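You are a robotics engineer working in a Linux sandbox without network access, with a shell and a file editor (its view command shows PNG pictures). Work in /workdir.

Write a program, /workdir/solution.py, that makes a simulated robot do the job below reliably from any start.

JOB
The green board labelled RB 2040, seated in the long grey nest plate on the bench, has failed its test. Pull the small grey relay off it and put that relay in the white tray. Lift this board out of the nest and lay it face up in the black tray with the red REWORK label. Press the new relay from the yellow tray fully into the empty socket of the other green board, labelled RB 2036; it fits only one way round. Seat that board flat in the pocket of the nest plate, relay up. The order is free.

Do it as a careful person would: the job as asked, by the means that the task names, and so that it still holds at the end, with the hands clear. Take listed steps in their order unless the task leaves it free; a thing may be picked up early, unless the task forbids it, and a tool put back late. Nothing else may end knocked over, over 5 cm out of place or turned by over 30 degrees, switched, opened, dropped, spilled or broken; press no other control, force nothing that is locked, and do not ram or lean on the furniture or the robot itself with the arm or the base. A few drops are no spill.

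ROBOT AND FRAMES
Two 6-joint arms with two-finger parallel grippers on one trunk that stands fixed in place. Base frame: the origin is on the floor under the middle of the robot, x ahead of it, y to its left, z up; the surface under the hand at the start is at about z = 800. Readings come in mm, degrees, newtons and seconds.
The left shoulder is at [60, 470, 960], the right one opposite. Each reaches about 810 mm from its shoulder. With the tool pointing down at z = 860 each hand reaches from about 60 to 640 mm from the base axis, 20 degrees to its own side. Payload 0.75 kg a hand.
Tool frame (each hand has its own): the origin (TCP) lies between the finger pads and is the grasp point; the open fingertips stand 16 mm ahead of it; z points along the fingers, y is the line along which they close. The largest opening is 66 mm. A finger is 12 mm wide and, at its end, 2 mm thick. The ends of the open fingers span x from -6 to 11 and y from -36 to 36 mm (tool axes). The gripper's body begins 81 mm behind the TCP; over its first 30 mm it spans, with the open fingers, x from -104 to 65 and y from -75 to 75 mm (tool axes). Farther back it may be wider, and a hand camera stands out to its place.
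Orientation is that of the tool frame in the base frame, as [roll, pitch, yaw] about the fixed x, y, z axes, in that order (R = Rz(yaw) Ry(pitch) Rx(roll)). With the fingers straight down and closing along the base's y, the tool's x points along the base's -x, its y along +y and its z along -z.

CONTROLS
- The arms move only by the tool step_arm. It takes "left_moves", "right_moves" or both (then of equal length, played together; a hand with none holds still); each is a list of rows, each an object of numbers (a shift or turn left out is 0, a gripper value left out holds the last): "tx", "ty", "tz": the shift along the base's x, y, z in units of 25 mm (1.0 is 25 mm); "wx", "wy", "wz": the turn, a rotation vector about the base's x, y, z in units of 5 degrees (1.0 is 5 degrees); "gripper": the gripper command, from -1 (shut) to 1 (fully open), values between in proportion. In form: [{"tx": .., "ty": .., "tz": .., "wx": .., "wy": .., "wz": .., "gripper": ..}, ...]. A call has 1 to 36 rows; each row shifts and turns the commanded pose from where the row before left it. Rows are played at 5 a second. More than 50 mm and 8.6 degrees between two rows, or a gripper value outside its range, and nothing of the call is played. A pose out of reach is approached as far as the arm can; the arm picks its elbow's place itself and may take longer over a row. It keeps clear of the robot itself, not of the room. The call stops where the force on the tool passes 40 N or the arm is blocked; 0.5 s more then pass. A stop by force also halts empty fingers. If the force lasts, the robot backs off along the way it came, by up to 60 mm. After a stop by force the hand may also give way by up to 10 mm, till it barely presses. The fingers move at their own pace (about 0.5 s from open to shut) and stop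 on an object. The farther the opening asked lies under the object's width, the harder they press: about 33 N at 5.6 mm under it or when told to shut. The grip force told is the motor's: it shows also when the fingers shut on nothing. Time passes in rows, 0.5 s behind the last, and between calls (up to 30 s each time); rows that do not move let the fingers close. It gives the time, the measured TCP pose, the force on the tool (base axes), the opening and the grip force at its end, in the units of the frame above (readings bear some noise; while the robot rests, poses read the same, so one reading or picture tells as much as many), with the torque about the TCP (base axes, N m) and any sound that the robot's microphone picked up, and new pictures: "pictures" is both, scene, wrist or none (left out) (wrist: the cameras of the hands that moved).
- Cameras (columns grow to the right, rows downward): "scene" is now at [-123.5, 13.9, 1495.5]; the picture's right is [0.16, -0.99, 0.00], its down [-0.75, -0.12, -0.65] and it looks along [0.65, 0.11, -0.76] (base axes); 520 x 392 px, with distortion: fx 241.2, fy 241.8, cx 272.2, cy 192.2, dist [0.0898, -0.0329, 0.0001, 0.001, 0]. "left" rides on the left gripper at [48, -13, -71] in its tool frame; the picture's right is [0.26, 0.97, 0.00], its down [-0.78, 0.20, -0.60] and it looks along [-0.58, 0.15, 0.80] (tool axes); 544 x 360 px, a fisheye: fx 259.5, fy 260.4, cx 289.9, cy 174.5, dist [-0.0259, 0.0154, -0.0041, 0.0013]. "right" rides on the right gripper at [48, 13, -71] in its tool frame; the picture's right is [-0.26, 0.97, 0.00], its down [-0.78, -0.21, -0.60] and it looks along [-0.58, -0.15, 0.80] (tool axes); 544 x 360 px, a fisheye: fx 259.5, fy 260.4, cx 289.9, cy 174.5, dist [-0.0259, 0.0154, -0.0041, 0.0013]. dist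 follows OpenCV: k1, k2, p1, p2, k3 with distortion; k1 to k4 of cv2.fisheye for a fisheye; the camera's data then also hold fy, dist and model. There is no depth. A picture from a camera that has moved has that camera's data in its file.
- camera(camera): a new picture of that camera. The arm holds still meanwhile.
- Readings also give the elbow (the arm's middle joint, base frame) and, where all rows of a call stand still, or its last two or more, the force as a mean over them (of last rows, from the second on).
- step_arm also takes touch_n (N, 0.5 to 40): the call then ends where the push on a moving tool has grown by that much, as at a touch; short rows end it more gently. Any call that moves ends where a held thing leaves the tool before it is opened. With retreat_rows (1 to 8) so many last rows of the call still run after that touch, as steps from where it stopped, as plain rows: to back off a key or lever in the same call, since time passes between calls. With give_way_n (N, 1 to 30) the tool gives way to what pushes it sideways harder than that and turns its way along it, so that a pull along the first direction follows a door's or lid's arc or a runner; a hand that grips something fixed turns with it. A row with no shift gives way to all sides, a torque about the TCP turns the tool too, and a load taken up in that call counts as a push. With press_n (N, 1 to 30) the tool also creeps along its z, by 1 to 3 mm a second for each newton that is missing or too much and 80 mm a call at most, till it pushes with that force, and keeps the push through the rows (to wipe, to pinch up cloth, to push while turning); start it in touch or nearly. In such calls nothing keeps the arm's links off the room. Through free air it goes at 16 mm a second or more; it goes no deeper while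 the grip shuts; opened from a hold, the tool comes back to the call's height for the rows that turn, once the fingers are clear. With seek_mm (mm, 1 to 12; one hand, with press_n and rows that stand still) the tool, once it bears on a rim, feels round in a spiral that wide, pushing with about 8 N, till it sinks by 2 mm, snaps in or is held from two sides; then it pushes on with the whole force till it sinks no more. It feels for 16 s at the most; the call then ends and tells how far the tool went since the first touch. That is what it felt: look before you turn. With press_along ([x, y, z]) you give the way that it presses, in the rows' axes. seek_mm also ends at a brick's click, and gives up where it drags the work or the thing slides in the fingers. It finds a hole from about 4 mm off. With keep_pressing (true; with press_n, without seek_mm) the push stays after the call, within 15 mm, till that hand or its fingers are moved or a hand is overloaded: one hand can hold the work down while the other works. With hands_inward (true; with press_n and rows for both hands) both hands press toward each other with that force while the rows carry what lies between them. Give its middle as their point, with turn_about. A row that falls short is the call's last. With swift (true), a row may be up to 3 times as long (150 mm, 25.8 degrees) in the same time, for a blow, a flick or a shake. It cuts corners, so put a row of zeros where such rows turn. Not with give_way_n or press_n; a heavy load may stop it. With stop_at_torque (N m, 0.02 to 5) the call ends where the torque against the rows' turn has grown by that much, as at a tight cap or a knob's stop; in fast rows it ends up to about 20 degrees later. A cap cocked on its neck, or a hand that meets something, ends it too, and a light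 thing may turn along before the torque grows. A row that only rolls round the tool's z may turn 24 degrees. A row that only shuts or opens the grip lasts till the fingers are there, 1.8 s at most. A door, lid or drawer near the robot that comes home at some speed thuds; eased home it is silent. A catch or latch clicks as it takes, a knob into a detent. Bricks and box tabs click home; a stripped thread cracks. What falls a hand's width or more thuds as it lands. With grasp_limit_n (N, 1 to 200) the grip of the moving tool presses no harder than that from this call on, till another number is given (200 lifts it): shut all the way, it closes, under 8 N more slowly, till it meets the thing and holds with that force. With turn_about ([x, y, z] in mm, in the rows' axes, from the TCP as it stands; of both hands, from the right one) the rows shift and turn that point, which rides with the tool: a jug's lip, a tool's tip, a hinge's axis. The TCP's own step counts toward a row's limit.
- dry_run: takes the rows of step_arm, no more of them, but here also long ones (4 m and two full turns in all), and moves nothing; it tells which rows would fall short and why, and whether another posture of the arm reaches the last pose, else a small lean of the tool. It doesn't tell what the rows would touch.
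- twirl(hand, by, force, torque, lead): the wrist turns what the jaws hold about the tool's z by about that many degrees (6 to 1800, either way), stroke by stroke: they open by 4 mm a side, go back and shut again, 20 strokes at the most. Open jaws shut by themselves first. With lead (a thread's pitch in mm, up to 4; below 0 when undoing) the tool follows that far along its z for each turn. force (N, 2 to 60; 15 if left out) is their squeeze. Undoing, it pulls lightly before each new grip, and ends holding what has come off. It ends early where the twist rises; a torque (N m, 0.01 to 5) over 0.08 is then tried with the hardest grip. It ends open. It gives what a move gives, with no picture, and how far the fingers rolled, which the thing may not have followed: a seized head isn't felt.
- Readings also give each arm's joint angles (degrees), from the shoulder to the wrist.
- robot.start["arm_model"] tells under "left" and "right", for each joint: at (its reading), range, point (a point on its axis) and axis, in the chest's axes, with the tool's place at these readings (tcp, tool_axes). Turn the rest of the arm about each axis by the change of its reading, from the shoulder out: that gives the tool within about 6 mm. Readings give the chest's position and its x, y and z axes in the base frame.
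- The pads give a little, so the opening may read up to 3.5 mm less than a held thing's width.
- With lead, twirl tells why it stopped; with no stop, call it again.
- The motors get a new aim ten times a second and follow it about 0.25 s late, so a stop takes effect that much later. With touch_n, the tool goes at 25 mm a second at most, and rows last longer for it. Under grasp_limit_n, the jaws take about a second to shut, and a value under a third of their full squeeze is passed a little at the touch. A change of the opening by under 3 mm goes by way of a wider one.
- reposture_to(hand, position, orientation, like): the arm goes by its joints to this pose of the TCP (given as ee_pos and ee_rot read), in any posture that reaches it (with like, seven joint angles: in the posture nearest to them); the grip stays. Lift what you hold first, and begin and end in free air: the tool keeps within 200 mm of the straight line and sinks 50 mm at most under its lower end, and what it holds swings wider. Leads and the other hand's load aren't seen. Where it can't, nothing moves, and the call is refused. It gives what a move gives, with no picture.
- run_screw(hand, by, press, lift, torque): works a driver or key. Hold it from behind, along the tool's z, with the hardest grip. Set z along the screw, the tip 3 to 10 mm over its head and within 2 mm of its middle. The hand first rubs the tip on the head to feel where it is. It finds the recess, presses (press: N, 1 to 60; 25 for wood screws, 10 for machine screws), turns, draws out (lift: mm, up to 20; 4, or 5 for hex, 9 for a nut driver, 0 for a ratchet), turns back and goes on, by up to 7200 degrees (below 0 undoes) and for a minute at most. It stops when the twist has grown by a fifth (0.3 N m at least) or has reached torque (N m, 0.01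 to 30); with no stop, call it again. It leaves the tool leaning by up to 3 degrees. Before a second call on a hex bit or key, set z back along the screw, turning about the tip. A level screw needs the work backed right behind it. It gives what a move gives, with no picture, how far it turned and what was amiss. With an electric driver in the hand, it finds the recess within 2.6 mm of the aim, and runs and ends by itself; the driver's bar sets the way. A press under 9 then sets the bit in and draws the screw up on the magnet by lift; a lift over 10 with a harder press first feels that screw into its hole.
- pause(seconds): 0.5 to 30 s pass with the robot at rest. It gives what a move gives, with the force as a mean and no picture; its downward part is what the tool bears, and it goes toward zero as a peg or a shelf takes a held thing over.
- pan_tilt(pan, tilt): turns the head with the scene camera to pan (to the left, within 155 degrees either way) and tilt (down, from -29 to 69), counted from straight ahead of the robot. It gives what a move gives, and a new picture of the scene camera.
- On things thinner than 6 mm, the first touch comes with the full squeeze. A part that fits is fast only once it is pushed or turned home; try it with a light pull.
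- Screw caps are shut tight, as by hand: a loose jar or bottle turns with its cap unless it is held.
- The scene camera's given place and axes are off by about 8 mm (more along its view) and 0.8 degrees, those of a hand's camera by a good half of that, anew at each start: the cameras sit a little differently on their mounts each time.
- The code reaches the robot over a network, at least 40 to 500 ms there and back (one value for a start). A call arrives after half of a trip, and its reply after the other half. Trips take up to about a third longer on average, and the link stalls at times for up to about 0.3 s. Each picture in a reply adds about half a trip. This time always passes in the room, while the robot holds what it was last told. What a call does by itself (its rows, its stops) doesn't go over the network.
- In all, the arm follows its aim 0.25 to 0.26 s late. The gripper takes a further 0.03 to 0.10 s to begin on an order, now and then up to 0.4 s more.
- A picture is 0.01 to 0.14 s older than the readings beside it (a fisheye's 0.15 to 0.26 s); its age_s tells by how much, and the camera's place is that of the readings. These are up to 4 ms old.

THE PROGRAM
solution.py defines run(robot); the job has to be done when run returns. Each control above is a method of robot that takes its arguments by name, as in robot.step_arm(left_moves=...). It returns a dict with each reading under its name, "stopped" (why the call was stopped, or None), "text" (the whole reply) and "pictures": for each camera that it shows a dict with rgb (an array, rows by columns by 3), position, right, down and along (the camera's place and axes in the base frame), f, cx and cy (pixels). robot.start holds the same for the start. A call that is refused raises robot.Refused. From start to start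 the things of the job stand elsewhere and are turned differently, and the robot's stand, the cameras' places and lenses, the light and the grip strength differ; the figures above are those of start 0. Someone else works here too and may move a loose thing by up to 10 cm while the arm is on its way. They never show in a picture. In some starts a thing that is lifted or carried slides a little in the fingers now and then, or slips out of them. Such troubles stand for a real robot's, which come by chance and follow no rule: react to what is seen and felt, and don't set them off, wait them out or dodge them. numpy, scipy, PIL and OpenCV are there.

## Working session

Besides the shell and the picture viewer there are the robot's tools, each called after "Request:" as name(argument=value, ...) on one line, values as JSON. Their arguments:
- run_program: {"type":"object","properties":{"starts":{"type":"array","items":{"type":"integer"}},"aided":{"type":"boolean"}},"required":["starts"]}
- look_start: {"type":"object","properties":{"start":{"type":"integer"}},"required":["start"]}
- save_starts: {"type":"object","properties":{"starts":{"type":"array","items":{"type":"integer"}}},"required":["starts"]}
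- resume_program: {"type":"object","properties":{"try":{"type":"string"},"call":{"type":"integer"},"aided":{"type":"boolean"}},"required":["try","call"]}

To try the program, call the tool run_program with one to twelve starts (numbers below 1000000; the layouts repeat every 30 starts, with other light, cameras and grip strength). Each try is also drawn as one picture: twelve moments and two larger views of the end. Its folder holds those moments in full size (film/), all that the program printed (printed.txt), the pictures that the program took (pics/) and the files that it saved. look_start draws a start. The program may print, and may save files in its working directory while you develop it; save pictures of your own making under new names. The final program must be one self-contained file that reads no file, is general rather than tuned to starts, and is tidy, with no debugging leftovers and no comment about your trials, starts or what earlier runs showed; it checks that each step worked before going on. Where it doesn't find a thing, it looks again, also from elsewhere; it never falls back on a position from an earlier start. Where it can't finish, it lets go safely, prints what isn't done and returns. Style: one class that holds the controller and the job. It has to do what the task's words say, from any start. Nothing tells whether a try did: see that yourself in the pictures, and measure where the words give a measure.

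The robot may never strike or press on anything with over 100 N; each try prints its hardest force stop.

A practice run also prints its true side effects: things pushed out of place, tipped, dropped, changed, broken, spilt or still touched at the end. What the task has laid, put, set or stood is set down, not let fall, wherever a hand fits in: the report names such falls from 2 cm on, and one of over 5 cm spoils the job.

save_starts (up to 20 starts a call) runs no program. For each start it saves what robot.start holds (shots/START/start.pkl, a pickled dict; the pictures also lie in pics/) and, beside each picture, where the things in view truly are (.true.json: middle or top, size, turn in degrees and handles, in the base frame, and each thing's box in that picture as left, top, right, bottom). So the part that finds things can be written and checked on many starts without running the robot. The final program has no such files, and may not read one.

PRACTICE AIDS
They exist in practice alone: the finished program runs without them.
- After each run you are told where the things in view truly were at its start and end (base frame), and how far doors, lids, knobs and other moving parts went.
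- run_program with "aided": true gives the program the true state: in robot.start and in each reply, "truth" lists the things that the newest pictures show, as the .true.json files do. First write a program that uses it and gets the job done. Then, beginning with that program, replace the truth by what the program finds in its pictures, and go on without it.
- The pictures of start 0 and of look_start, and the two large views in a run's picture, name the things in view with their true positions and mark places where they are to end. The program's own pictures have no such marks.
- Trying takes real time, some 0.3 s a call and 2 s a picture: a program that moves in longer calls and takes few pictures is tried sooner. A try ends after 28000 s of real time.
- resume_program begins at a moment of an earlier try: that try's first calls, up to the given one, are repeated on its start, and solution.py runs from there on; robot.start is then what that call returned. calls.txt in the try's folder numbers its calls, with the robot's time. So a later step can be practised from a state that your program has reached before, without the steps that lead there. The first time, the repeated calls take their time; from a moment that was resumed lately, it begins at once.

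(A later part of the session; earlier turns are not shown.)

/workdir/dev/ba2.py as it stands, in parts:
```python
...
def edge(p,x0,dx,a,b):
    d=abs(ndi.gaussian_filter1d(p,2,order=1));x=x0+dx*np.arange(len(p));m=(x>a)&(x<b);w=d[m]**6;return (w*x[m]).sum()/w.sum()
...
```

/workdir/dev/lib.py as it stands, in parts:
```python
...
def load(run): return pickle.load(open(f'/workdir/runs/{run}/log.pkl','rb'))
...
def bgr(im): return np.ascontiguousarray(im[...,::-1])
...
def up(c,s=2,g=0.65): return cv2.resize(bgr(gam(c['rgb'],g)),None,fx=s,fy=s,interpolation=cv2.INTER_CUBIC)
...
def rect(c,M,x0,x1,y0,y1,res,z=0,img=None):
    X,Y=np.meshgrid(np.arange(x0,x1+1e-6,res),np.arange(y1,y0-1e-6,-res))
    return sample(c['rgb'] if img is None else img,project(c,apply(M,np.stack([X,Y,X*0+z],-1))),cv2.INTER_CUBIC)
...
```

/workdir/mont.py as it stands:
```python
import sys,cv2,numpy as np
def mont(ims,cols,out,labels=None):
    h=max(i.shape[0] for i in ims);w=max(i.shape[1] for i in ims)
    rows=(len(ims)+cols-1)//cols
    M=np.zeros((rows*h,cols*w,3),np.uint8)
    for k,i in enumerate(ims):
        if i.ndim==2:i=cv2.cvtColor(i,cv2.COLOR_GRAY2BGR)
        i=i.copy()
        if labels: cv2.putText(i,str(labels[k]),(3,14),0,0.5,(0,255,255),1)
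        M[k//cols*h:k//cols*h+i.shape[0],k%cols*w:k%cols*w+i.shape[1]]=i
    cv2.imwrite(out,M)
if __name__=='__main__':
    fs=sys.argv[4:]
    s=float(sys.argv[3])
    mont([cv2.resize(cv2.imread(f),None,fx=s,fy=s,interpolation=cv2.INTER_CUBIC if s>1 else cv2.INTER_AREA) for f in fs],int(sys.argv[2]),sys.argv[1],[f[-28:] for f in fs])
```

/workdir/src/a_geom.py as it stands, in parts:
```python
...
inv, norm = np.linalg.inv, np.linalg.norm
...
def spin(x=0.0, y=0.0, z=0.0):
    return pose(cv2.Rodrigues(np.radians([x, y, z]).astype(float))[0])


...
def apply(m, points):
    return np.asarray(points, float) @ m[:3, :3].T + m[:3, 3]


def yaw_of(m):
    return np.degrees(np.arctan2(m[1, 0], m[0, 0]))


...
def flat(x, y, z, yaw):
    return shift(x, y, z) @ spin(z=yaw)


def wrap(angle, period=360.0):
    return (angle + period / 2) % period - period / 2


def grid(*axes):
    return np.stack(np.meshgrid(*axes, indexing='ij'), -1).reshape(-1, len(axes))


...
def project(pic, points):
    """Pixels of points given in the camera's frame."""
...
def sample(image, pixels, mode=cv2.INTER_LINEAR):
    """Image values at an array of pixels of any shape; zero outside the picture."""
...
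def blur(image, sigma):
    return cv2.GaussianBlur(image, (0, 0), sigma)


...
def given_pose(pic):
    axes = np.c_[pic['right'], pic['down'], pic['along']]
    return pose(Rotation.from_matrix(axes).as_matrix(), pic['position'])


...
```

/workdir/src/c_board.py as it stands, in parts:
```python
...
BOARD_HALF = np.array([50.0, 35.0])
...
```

Request:
run_program(starts=[9], aided=true)

```text
start 9: the program ran to its end; ended at 104 s after 52 calls; force stops 0; side effects: board/cap is still touched; board is still touched; picture: runs/011_start9/film.png
truly, at the start (base frame, mm): relay board middle [455.0, 10.0, 816.0], turned 90.0 degrees; plug-in relay middle [451.0, 28.0, 820.0], turned 90.0 degrees; weighing tray middle [275.0, 10.0, 817.0], turned 90.0 degrees; rework tray top [285.0, -210.0, 804.0], turned 90.0 degrees; empty-socket board middle [276.0, 165.0, 806.0], turned 178.0 degrees; grey nest pocket top [455.0, 10.0, 809.0], turned 90.0 degrees; plug-in relay middle [400.0, 265.0, 810.0], turned 90.0 degrees; relay tray middle [385.0, 290.0, 809.0], turned 90.0 degrees; nest plate middle [455.0, -20.0, 812.0], turned 90.0 degrees; rework tray middle [285.0, -210.0, 811.0], turned 90.0 degrees; start button middle [555.0, 497.0, 860.0], slid to -0.0 (shut 0.0, open 4.0)
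truly, at the end (base frame, mm): relay board middle [285.0, -148.0, 809.0], turned 90.0 degrees; plug-in relay middle [286.0, -138.0, 835.0], turned 90.0 degrees; weighing tray middle [275.0, 10.0, 817.0], turned 90.0 degrees; rework tray top [285.0, -210.0, 804.0], turned 90.0 degrees; empty-socket board middle [276.0, 165.0, 806.0], turned 178.0 degrees; rework tray middle [285.0, -210.0, 811.0], turned 90.0 degrees; nest plate middle [455.0, -20.0, 812.0], turned 90.0 degrees; tool drawer middle [408.0, -460.0, 617.0], slid to 0.0 (shut 0.0, open 380.0); lid valve lever middle [552.0, -495.0, 896.0], turned to -25.0 degrees (shut -25.0, open 25.0); relay tray middle [385.0, 290.0, 809.0], turned 90.0 degrees
truly, parts that move: start button slides from 0 (shut) to 4 (open) mm: -0 at the start, -0 to -0 on the way, -0 at the end; lid valve lever turns from -25 (shut) to 25 (open) degrees: -25 at the start, -25 to -25 on the way, -25 at the end; tool drawer slides from 0 (shut) to 380 (open) mm: 0 at the start, 0 to 0 on the way, 0 at the end; acrylic lid turns from 0 (shut) to 80 (open) degrees: -0 at the start, -0 to -0 on the way, -0 at the end; outer clamp bar turns from 0 (shut) to 88 (open) degrees: 0 at the start, 0 to 0 on the way, 0 at the end; outer toggle clamp turns from 0 (shut) to 58 (open) degrees: -0 at the start, -0 to -0 on the way, -0 at the end; grey nest probes slides from 0 (shut) to 2 (open) mm: -0 at the start, -0 to -0 on the way, -0 at the end; inner clamp bar turns from 0 (shut) to 88 (open) degrees: 0 at the start, 0 to 0 on the way, 0 at the end
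```

```bash
cd /workdir && cut -c1-260 runs/011_start9/dbg.txt
```

```text
1 mv right [-0.22 -1.55  2.68  0.5  -0.3  -0.2 ] [ 32.   6. 102.   0.  71.  32.] apart 298 []
2 mount 0.9880952380952381
3 mv left [ 0.4   0.41  2.1   0.    0.   -0.1 ] [-51.  56.  33.   0.  92. -51.] apart 199 []
4 mount 0.9880952380952381
5 mv left [-0.35  0.52 -2.5  -0.16  0.09  0.03] [-51.  52.  53.   8.  57. -25.] apart 212 []
6 see 31 [457.57  11.94 811.7 ] yaw 89.75 tilt 0.03 [-0.08  0.    0.    0.93  0.    0.56]
7 mv left [-1.   -0.76 -2.12  0.21  0.83 -0.09] [-49.  57.  44.   0.  66.  42.] apart 182 []
8 see 33 [457.02  10.5  811.76] yaw 89.51 tilt 0.10 [-0.11  0.01 -0.06  0.74 -0.04  0.87]
9 mv left [ 1.1   0.19  0.97 -0.02 -0.24 -0.21] [-40.  52.  58. -28.  53.  64.] apart 240 []
10 see 36 [456.6   10.34 811.54] yaw 90.27 tilt 0.18 [-0.14  0.06 -0.12  0.83  0.05  0.05]
11 mv left [ 0.15 -0.55 -0.16  0.01 -0.18 -0.05] [-40.  52.  63. -33.  47.  69.] apart 249 []
12 see 23 [456.43  10.27 811.82] yaw 90.22 tilt 0.03 [-0.14  0.06 -0.12  0.83  0.05  0.05]
13 mv left [-1.15  1.61 -0.48  0.46  0.36  0.07] [-40.  53.  64. -34.  46.  70.] apart 254 []
15 gripped 14 board in hand [ 0.17  0.96  0.39 -0.03 -0.48  0.3 ] [452.22  28.81 819.69] [3.9, -3.0, 0.5] 15.9 [ 330.14 -300.95  954.27] [1.7, 1.7, -1.0] [([456.0, 9.0, 816.0], 0), ([451.0, 27.0, 820.0], 0)]
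16 mv left [-1.11  0.73 -3.59  0.09  0.41  0.11] [-40.  49.  61. -31.  53.  65.] apart 244 []
17 lifted 11 board in hand [ 0.61  0.54  0.04 -0.76 -2.97  0.84] [451.67  28.68 876.31] [12.7, -9.4, -2.1] 15.9 [ 330.14 -300.95  954.37] [1.3, 0.9, -0.5] [([455.0, 9.0, 871.0], 5), ([451.0, 27.0, 876.0], 5)]
18 mv left [ 0.38 -0.41  1.17 -0.35 -0.1  -0.11] [-66.  53.  52. -18.  47.  33.] apart 75 []
19 carried 17 board in hand [ 0.71  0.84 -1.75 -0.17 -5.47  0.36] [ 280.14 -128.93  880.32] [-3.4, 7.2, -1.8] 15.9 [ 330.04 -300.96  954.47] [0.8, -0.3, 0.0] [([283.0, -148.0, 874.0], 5), ([279.0, -130.0, 880.0], 5)]
21 mv left [ 0.25 -0.28  0.17 -0.37  0.02 -0.08] [-66.  58.  55. -21.  40.  37.] apart 99 []
22 mv left [ 0.13 -0.31  2.45 -0.07  0.03 -0.08] [-66.  59.  55. -21.  39.  37.] apart 103 []
23 down 17 board in hand [0.25 0.98 0.7  0.12 0.01 0.19] [ 280.09 -128.5   813.57] [-5.8, 12.1, -0.4] 15.9 [ 330.04 -300.86  954.67] [1.1, 0.5, -0.8] [([283.0, -147.0, 810.0], 0), ([279.0, -129.0, 814.0], 0)]
24 mv right [-1.65  0.72 -2.17 -0.16  1.02  0.32] [ 34.  33.  79.  19.  50. -46.] apart 63 []
25 mv right [-1.94  0.42 -2.42  0.19 -0.07  0.3 ] [ 47.  52.  54.  13.  52. -29.] apart 40 []
27 mv right [ 1.24  3.89  5.35  0.94 -0.49  0.51] [ 43.  26.  93. -15.  27.  24.] apart 48 []
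28 mv right [ 0.52 -0.32  0.21  0.09 -0.64 -0.37] [ 54.  48.  70. -27.  33.  43.] apart 5 []
30 mv right [-0.82  1.56  1.5   0.08  0.51  0.43] [ 30.  16. 107.   1.  23.  -1.] apart 79 []
31 mv right [ 0.9  -2.6  -0.61 -0.26  0.15 -0.1 ] [ 43.   4. 122.  10.  36. -24.] apart 40 []
32 see 18 [ 287.54 -147.55  804.14] yaw 89.51 tilt 0.06 [ 0.03 -0.16 -0.32  0.86 -0.68  0.07]
33 mv right [ 0.44 -0.16  2.1  -0.48  0.45  0.31] [ 32.  11. 124.  53.  37. -99.] apart 42 []
34 see 20 [ 285.52 -146.07  804.15] yaw 89.89 tilt 0.12 [-0.01  0.07 -0.34  1.54 -0.87 -0.94]
35 mv right [-5.7  -3.48 -3.34 -1.17  0.6   0.5 ] [  32.   21.  129.   86.   36. -134.] apart 27 []
36 see 12 [ 285.26 -146.03  804.46] yaw 90.46 tilt 0.60 [-0.01  0.07 -0.34  1.54 -0.87 -0.94]
37 mv right [ 1.71 -0.81  0.05  0.08  0.04 -0.09] [  35.   26.  126.   91.   36. -137.] apart 10 []
38 mv right [ 3.55  0.6   6.61  0.63 -0.24 -0.57] [  35.   27.  126.   94.   36. -139.] apart 9 []
39 touch 17 board in hand [ 0.23  1.14  0.64  0.4   0.2  -0.12] [ 282.39 -128.08  813.6 ] [0.0, 1.9, 1.3] 15.9 [ 284.96 -161.46  813.18] [-7.7, -11.8, 12.3] [([285.0, -147.0, 810.0], 0), ([281.0, -129.0, 813.0], 0)]
41 hold 18 board in hand [ 0.22  1.09  0.45  0.37 -0.05 -0.04] [ 282.3  -128.21  813.55] [0.2, 1.3, -0.9] 15.9 [ 284.98 -161.5   813.06] [8.2, 5.4, 21.7] [([285.0, -147.0, 810.0], 0), ([281.0, -129.0, 813.0], 0)]
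45 pull2 16 board in hand [ 0.78  0.93 -1.04  0.33 -0.02  0.39] [ 282.3  -129.52  815.26] [-5.5, 10.9, -7.7] 11.9 [ 285.01 -161.94  812.85] [5.9, 5.2, 23.1] [([285.0, -147.0, 809.0], 0), ([281.0, -130.0, 814.0], 0)]
47 pull4 19 board in hand [ 1.41  1.64 -3.72  0.44 -0.2   0.08] [ 282.62 -130.31  817.7 ] [-5.9, 10.7, -6.5] 11.9 [ 285.01 -162.14  812.84] [3.6, 2.8, 23.7] [([285.0, -148.0, 809.0], 0), ([282.0, -130.0, 816.0], 0)]
49 pull6 5 board in hand [-1.78  0.34 -0.17 -1.15  2.58 -3.4 ] [ 285.8  -134.25  825.79] [-1.3, 3.3, -9.4] 11.9 [ 285.02 -162.35  812.84] [3.6, 1.6, 23.7] [([285.0, -148.0, 809.0], 0), ([285.0, -134.0, 824.0], 1)]
51 pull8 5 board in hand [ -9.81   3.05 -10.57  -4.13  -3.73  -1.27] [ 286.59 -137.57  835.47] [0.3, 0.3, -8.1] 11.9 [ 284.92 -162.47  812.83] [4.3, 2.0, 24.1] [([285.0, -148.0, 809.0], 0), ([286.0, -138.0, 834.0], 2)]
```

```bash
cd /workdir/dev && python - <<'EOF'
from lib import *
L=load('011_start9')
mont([up(list(L[i]['pictures'].values())[0],1.5,.8) for i in (17,19,26,29,36,42)],2,'../view/a.png')
EOF
```

```text
(no output)
```

View /workdir/view/a.png

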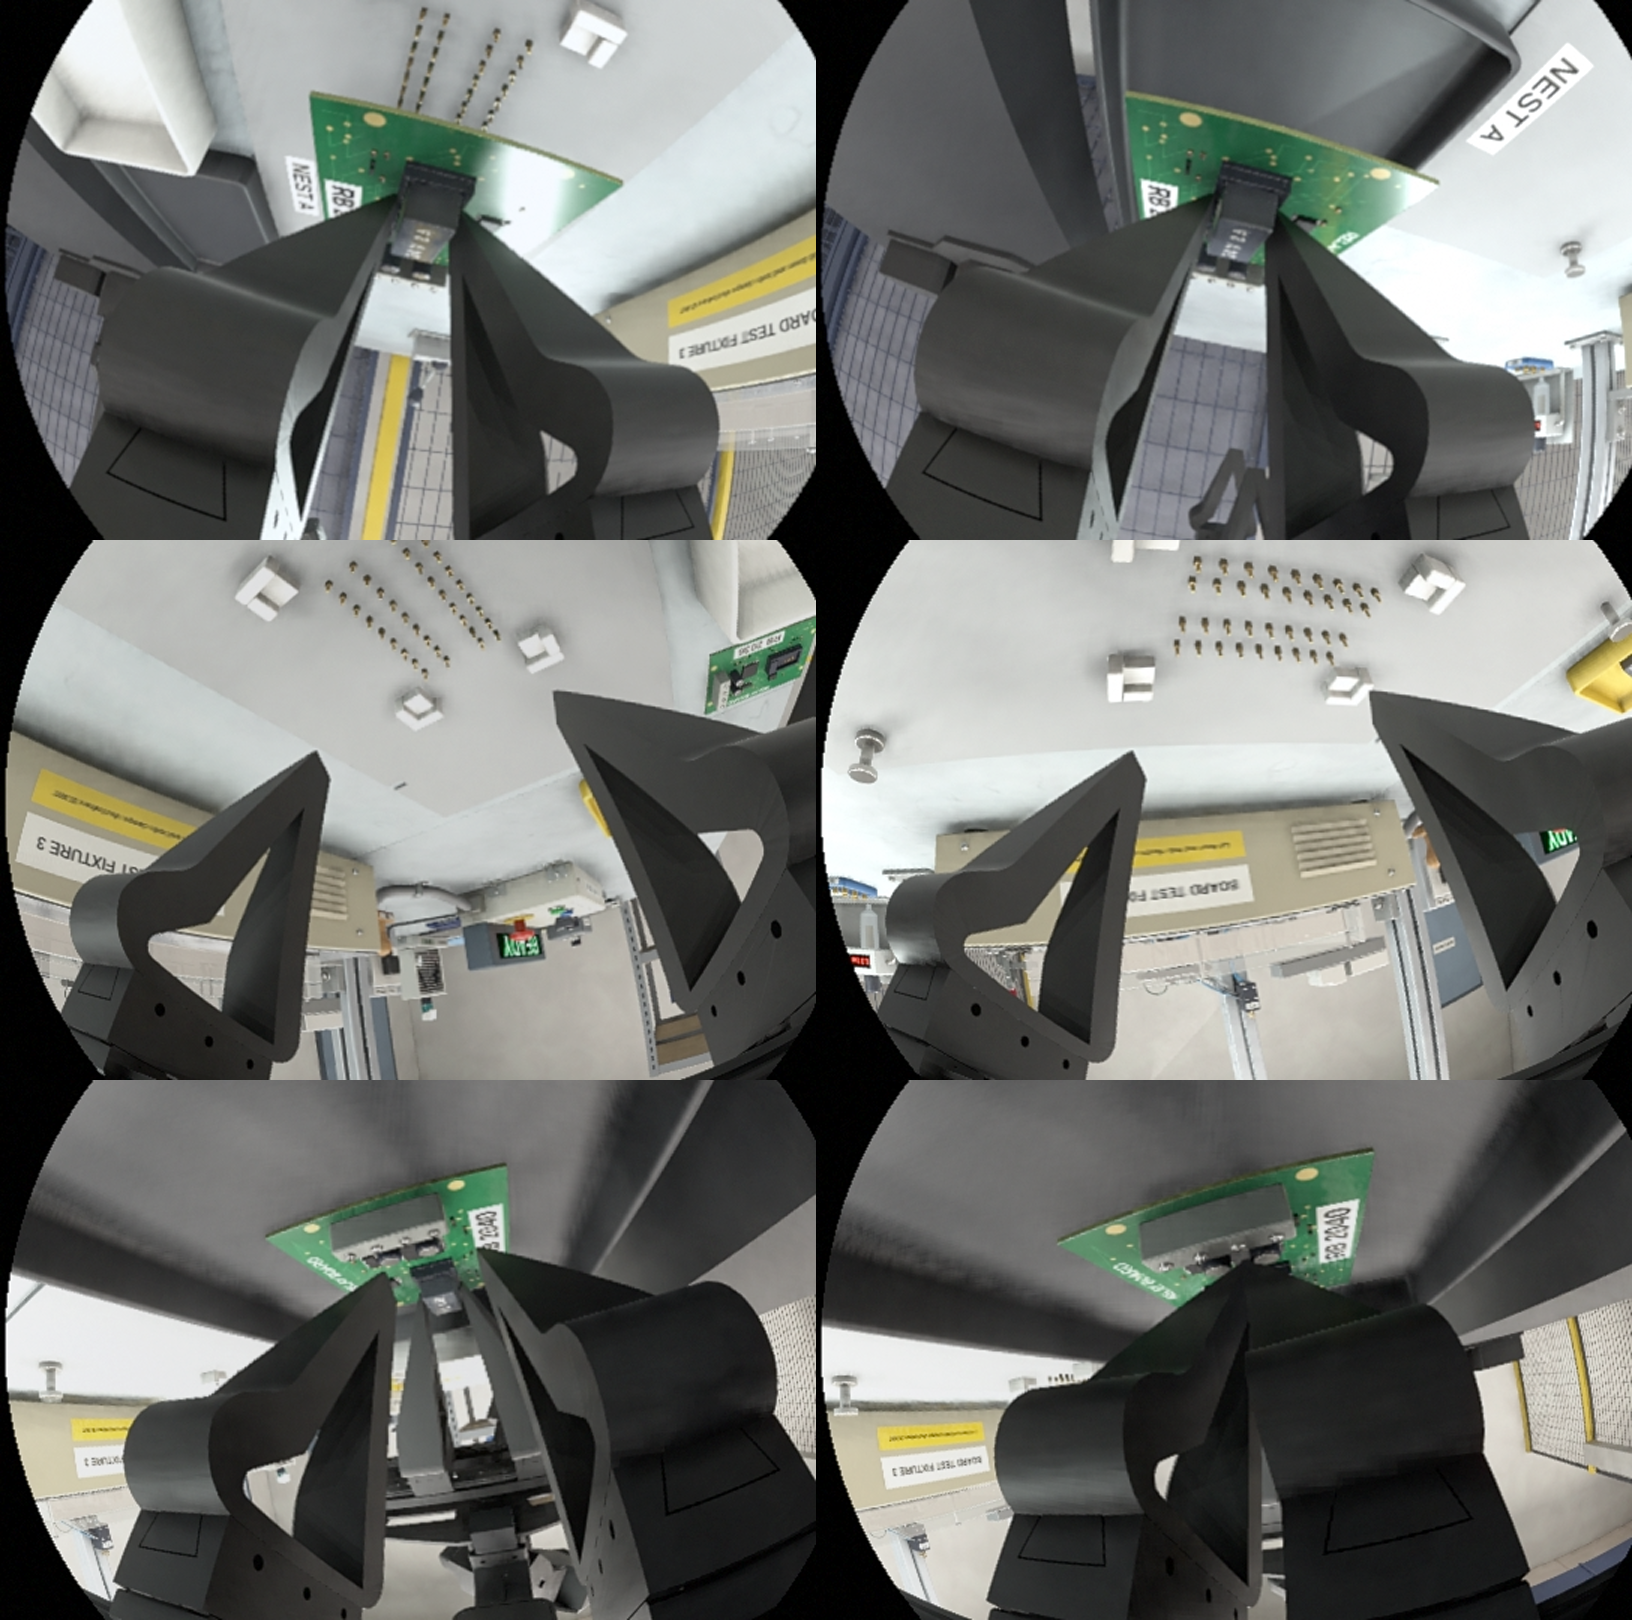

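```bash
cd /workdir/dev && python - <<'EOF'
from lib import *
ims=[]
for s in range(20):
    o=pickle.load(open(f'../shots/{s}/start.pkl','rb'));c=o['pictures']['scene']
    ims.append(bgr(rect(c,inv(given_pose(c))@flat(0,0,805,-90),-620,580,150,760,3)))
mont(ims,4,'../view/a.png',list(range(20)))
EOF
```

```text
(no output)
```

View /workdir/view/a.png

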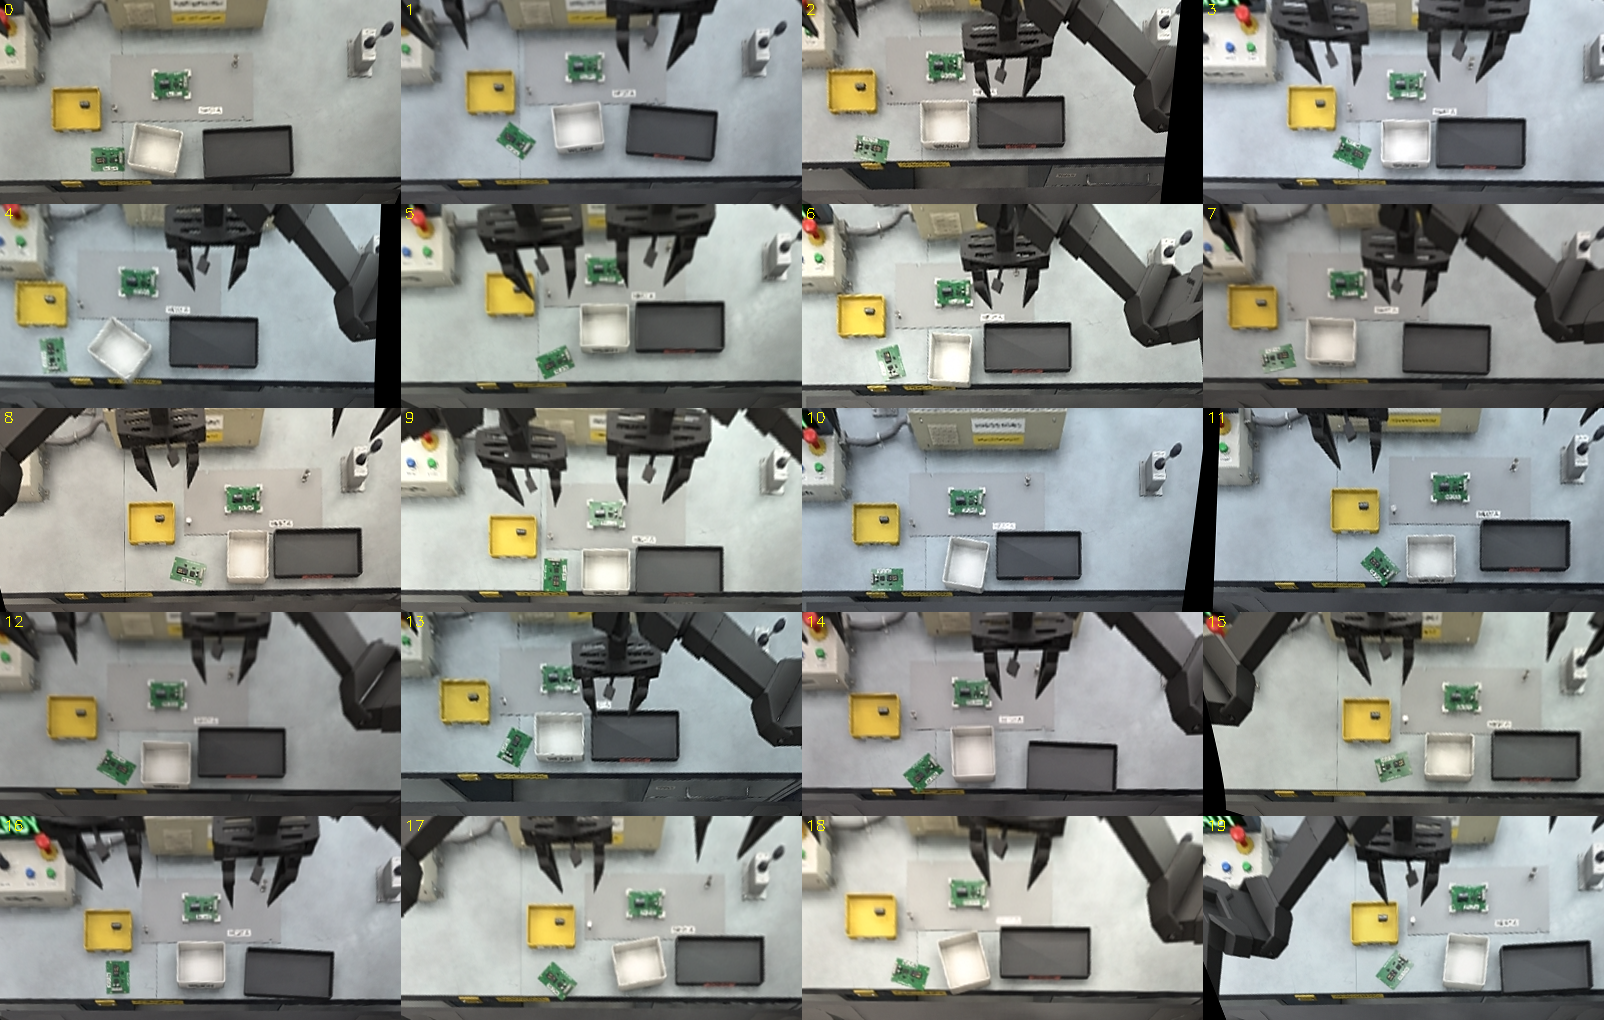

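```bash
cd /workdir && cat > src/c_scene.py <<'EOF'
# ---------------------------------------------------------------- the bench, as the head's camera sees it

BENCH = 800.0
BENCH_CELL = 2.5
BENCH_X, BENCH_Y = np.arange(120, 760, BENCH_CELL), np.arange(-680, 700, BENCH_CELL)
TRAY_FLOOR = 4.0
TRAYS = dict(white=(70, 60, 35), black=(130, 70, 22), yellow=(70, 60, 18))     # half length, half width, height


def top_view(pic, image, height):
    points = apply(inv(pic['pose']), grid(BENCH_X, BENCH_Y, [BENCH + height]))
    return sample(image, project(pic, points).reshape(len(BENCH_X), len(BENCH_Y), 2))


def colour_maps(pic):
    """For each colour, a picture that is high on it; a step of 1 is a faint but clear edge."""
    rgb = pic['rgb'].astype(np.float32)
    bench = top_view(pic, rgb, 0).reshape(-1, 3)
    bench = np.median(bench[bench.sum(1) > np.median(bench.sum(1))], axis=0)
    red, green, blue = np.moveaxis(np.log(rgb / bench + 0.1), -1, 0)
    return dict(white=blue / 0.04, black=-np.minimum(green, -0.15) / 0.12,
                yellow=np.maximum(np.minimum(red, green) - blue, 0.15) / 0.15,
                green=np.clip(green - np.maximum(red, blue - 0.05), 0.02, 0.25) / 0.04)


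def find_outlines(pic, colour, half, height):
    """Rectangles of this colour and size at this height: (pose, share of the outline that shows), best first."""
    if 'colours' not in pic:
        pic['colours'] = colour_maps(pic)
    shown = (top_view(pic, pic['open'], height) > 0.99).astype(np.float32)
    slopes = 3 * np.array(np.gradient(blur(top_view(pic, pic['colours'][colour], height), 1.0)))
    slopes *= shown / np.sqrt(1 + (slopes ** 2).sum(0))
    inflow = -np.gradient(slopes[0], axis=0) - np.gradient(slopes[1], axis=1)
    reach = int(norm(half) / BENCH_CELL) + 2
    patch = grid(*[np.arange(-reach, reach + 1.0)] * 2, [0]).reshape(2 * reach + 1, -1, 3)
    yaws, scores = np.arange(0, 180, 3.0), []
    for yaw in yaws:
        inside = np.clip(np.divide(half, BENCH_CELL) + 0.5 - abs(apply(spin(z=-yaw), patch)[..., :2]), 0, 1).prod(-1)
        scores.append(cv2.filter2D(inflow, -1, inside.astype(np.float32), borderType=cv2.BORDER_CONSTANT))
    scores = ndimage.gaussian_filter(np.array(scores), (0.5, 1, 1), mode='wrap') * BENCH_CELL / (4 * sum(half))
    best = scores.max(0)
    peaks = np.argwhere((best == cv2.dilate(best, np.ones((45, 45)))) & (best > 0.2))
    found = [(flat(BENCH_X[i], BENCH_Y[j], BENCH, yaws[scores[:, i, j].argmax()]), best[i, j]) for i, j in peaks]
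    return sorted(found, key=lambda f: -f[1])


def find_trays(pic, colour):
    """The white tray shows by its rim, the others by their outline, which their height widens."""
    *half, height = TRAYS[colour]
    if colour == 'white':
        return find_outlines(pic, colour, np.add(half, 2), height)
    return find_outlines(pic, colour, np.add(half, 4), 0.7 * height)


EOF
cd dev; cat > t_scene.py <<'EOF'
from lib import *
E=[]
for s in range(20):
    o=pickle.load(open(f'../shots/{s}/start.pkl','rb'));c=o['pictures']['scene'];c['pose']=given_pose(c);c['open']=np.ones(c['rgb'].shape[:2],np.float32)
    T={}
    for f in glob.glob(f'../shots/{s}/pics/*.true.json'):
        for t in json.load(open(f))['things']: T[t['name']]=t
    line=f'{s:2d}';e=[];t0=time.time();G=find_outlines(c,'green',BOARD_HALF,6)
    for col,n in (('white','weighing tray'),('black','rework tray'),('yellow','relay tray'),(0,'relay board'),(0,'empty-socket board')):
        if n not in T: e.append([np.nan]*2);continue
        t=T[n];p=np.array(t.get('centre',t.get('top'))[:2])
        F=find_trays(c,col) if col else sorted(G[:2],key=lambda f:norm(f[0][:2,3]-p))[:1]+G[2:]
        d=F[0][0][:2,3]-p;e.append(d);line+=' | %4.0f %4.0f y%3.0f  %.2f/%.2f'%(*d,wrap(yaw_of(F[0][0])-t['yaw'],180),F[0][1],F[1][1] if len(F)>1 else 0)
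    print(line,'%.1f'%(time.time()-t0));E.append(e)
E=np.array(E);print(np.nanmean(E,0).ravel(),np.nanstd(E,0).ravel());E-=np.nanmean(E[:,3:],1)[:,None];print(np.nanmean(E,0).ravel(),np.nanstd(E,0).ravel(),np.nanmax(abs(E),0).ravel())
EOF
python t_scene.py
```

```text
 0 |   -1   -6 y  2  0.67/0.64 |   -2  -10 y  1  0.54/0.37 |   -2   -4 y  0  0.77/0.29 |    8   -4 y  3  0.70/0.00 |   -6  -10 y  0  0.74/0.00 2.3
 1 |    3    6 y  1  0.68/0.64 |    3    4 y  0  0.83/0.42 |   -0   10 y  0  0.72/0.27 |   12   10 y  3  0.70/0.00 |   -4    5 y  1  0.77/0.00 2.3
 2 |    5    6 y  0  0.66/0.60 |    5    4 y  0  0.78/0.56 |    0    4 y  0  0.76/0.27 |   12    9 y  3  0.73/0.00 |   -2   -3 y -1  0.64/0.00 2.3
 3 |   -2   -6 y  0  0.70/0.65 |   -8   -8 y  0  0.86/0.45 |    0   -8 y  0  0.70/0.24 |    5   -6 y  0  0.67/0.00 |   -5   -8 y -1  0.75/0.00 2.3
 4 |  324  319 y 33  0.64/0.62 |    8   10 y  0  0.82/0.35 |   25   20 y  0  0.79/0.20 |   28   12 y  0  0.71/0.00 |   15   15 y -1  0.68/0.00 2.3
 5 |    6    0 y  0  0.74/0.65 |    2    0 y  0  0.84/0.47 |    4    0 y  0  0.62/0.24 |   12    2 y  3  0.72/0.00 |   -1   -2 y  0  0.72/0.00 2.3
 6 |  300  381 y  4  0.65/0.65 |   -8  -12 y  0  0.81/0.38 |  -10  -20 y  0  0.68/0.23 |   -5  -12 y  0  0.74/0.30 |  -10  -18 y -1  0.65/0.30 2.3
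 7 |   16    2 y -1  0.70/0.65 |   10    2 y  2  0.72/0.43 |   15    1 y  0  0.77/0.22 |   20    4 y  0  0.72/0.00 |   12   -3 y  0  0.60/0.00 2.3
 8 |  -14   -4 y  1  0.68/0.65 |  -12    3 y  0  0.84/0.44 |  -20   -7 y  0  0.58/0.26 |  -12    0 y  0  0.74/0.30 |  -20   -8 y  1  0.64/0.30 2.3
 9 |  -15   -2 y  0  0.66/0.66 |  -20    0 y  0  0.75/0.42 |  -15   -8 y  0  0.66/0.24 |  -12   -2 y  0  0.50/0.00 |  -18   -8 y -1  0.73/0.00 2.2
10 |  274  434 y 10  0.63/0.63 |  -20   -2 y  0  0.70/0.34 |  -25  -14 y  0  0.55/0.31 |  -22   -2 y  0  0.67/0.37 |  -18  -15 y -1  0.59/0.37 2.2
11 |  270  201 y -4  0.65/0.62 |   10    8 y  0  0.84/0.39 |   18   10 y  0  0.75/0.31 |   20   10 y  0  0.68/0.00 |   10   11 y  0  0.76/0.00 2.3
12 |   16   -4 y-89  0.71/0.62 |    0    6 y  0  0.81/0.38 |    8    9 y  0  0.75/0.24 |   12    9 y  0  0.74/0.00 |    2    5 y -1  0.74/0.00 2.2
13 |    5    8 y  0  0.68/0.61 |    0    5 y  0  0.79/0.42 |    5   10 y  0  0.78/0.26 |   15   12 y  3  0.70/0.00 |   -2    4 y  1  0.79/0.00 2.3
14 |  -45 -318 y 85  0.69/0.63 |   -0    4 y -1  0.67/0.42 |   12   16 y  0  0.81/0.23 |   20   12 y  0  0.71/0.00 |    4   12 y  1  0.73/0.00 2.3
15 |  -47  -37 y  4  0.64/0.58 |  -10    8 y  0  0.87/0.36 |    0    8 y  0  0.72/0.24 |    5    8 y  0  0.72/0.00 |   -5   12 y -1  0.66/0.00 2.2
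16 |  -45  138 y-90  0.65/0.64 |  -19   -6 y -3  0.60/0.38 |  -20  -12 y  0  0.61/0.25 |  -15   -4 y  0  0.64/0.37 |  -18  -10 y -1  0.76/0.37 2.1
17 |   -6    2 y  1  0.67/0.60 |  -12    4 y  0  0.88/0.44 |   -5    2 y  0  0.67/0.24 |   -2    4 y  0  0.71/0.00 |   -9    2 y  0  0.74/0.00 2.1
18 |   32 -266 y 74  0.68/0.65 |   12    7 y  0  0.78/0.38 |   22   20 y  0  0.79/0.23 |   32   17 y  3  0.70/0.00 |   13   15 y -2  0.75/0.00 2.2
19 |  -18 -268 y-81  0.68/0.65 |    8    3 y  1  0.69/0.41 |    5    5 y  0  0.62/0.24 |   15    8 y  3  0.70/0.33 |    2    6 y  0  0.62/0.33 2.2
[52.9  29.35 -2.73  1.57  0.8   2.15  7.3   4.4  -3.02  0.12] [121.41 190.19  10.11   6.01  13.62  10.83  14.43   7.38  10.29   9.74]
[50.76 27.09 -4.86 -0.69 -1.34 -0.11  5.16  2.14 -5.16 -2.14] [121.01 194.27   4.47   4.05   2.46   3.11   2.71   2.13   2.71   2.13] [307.25 442.75  13.75   9.     5.     6.     9.75   6.75   9.75   6.75]
```

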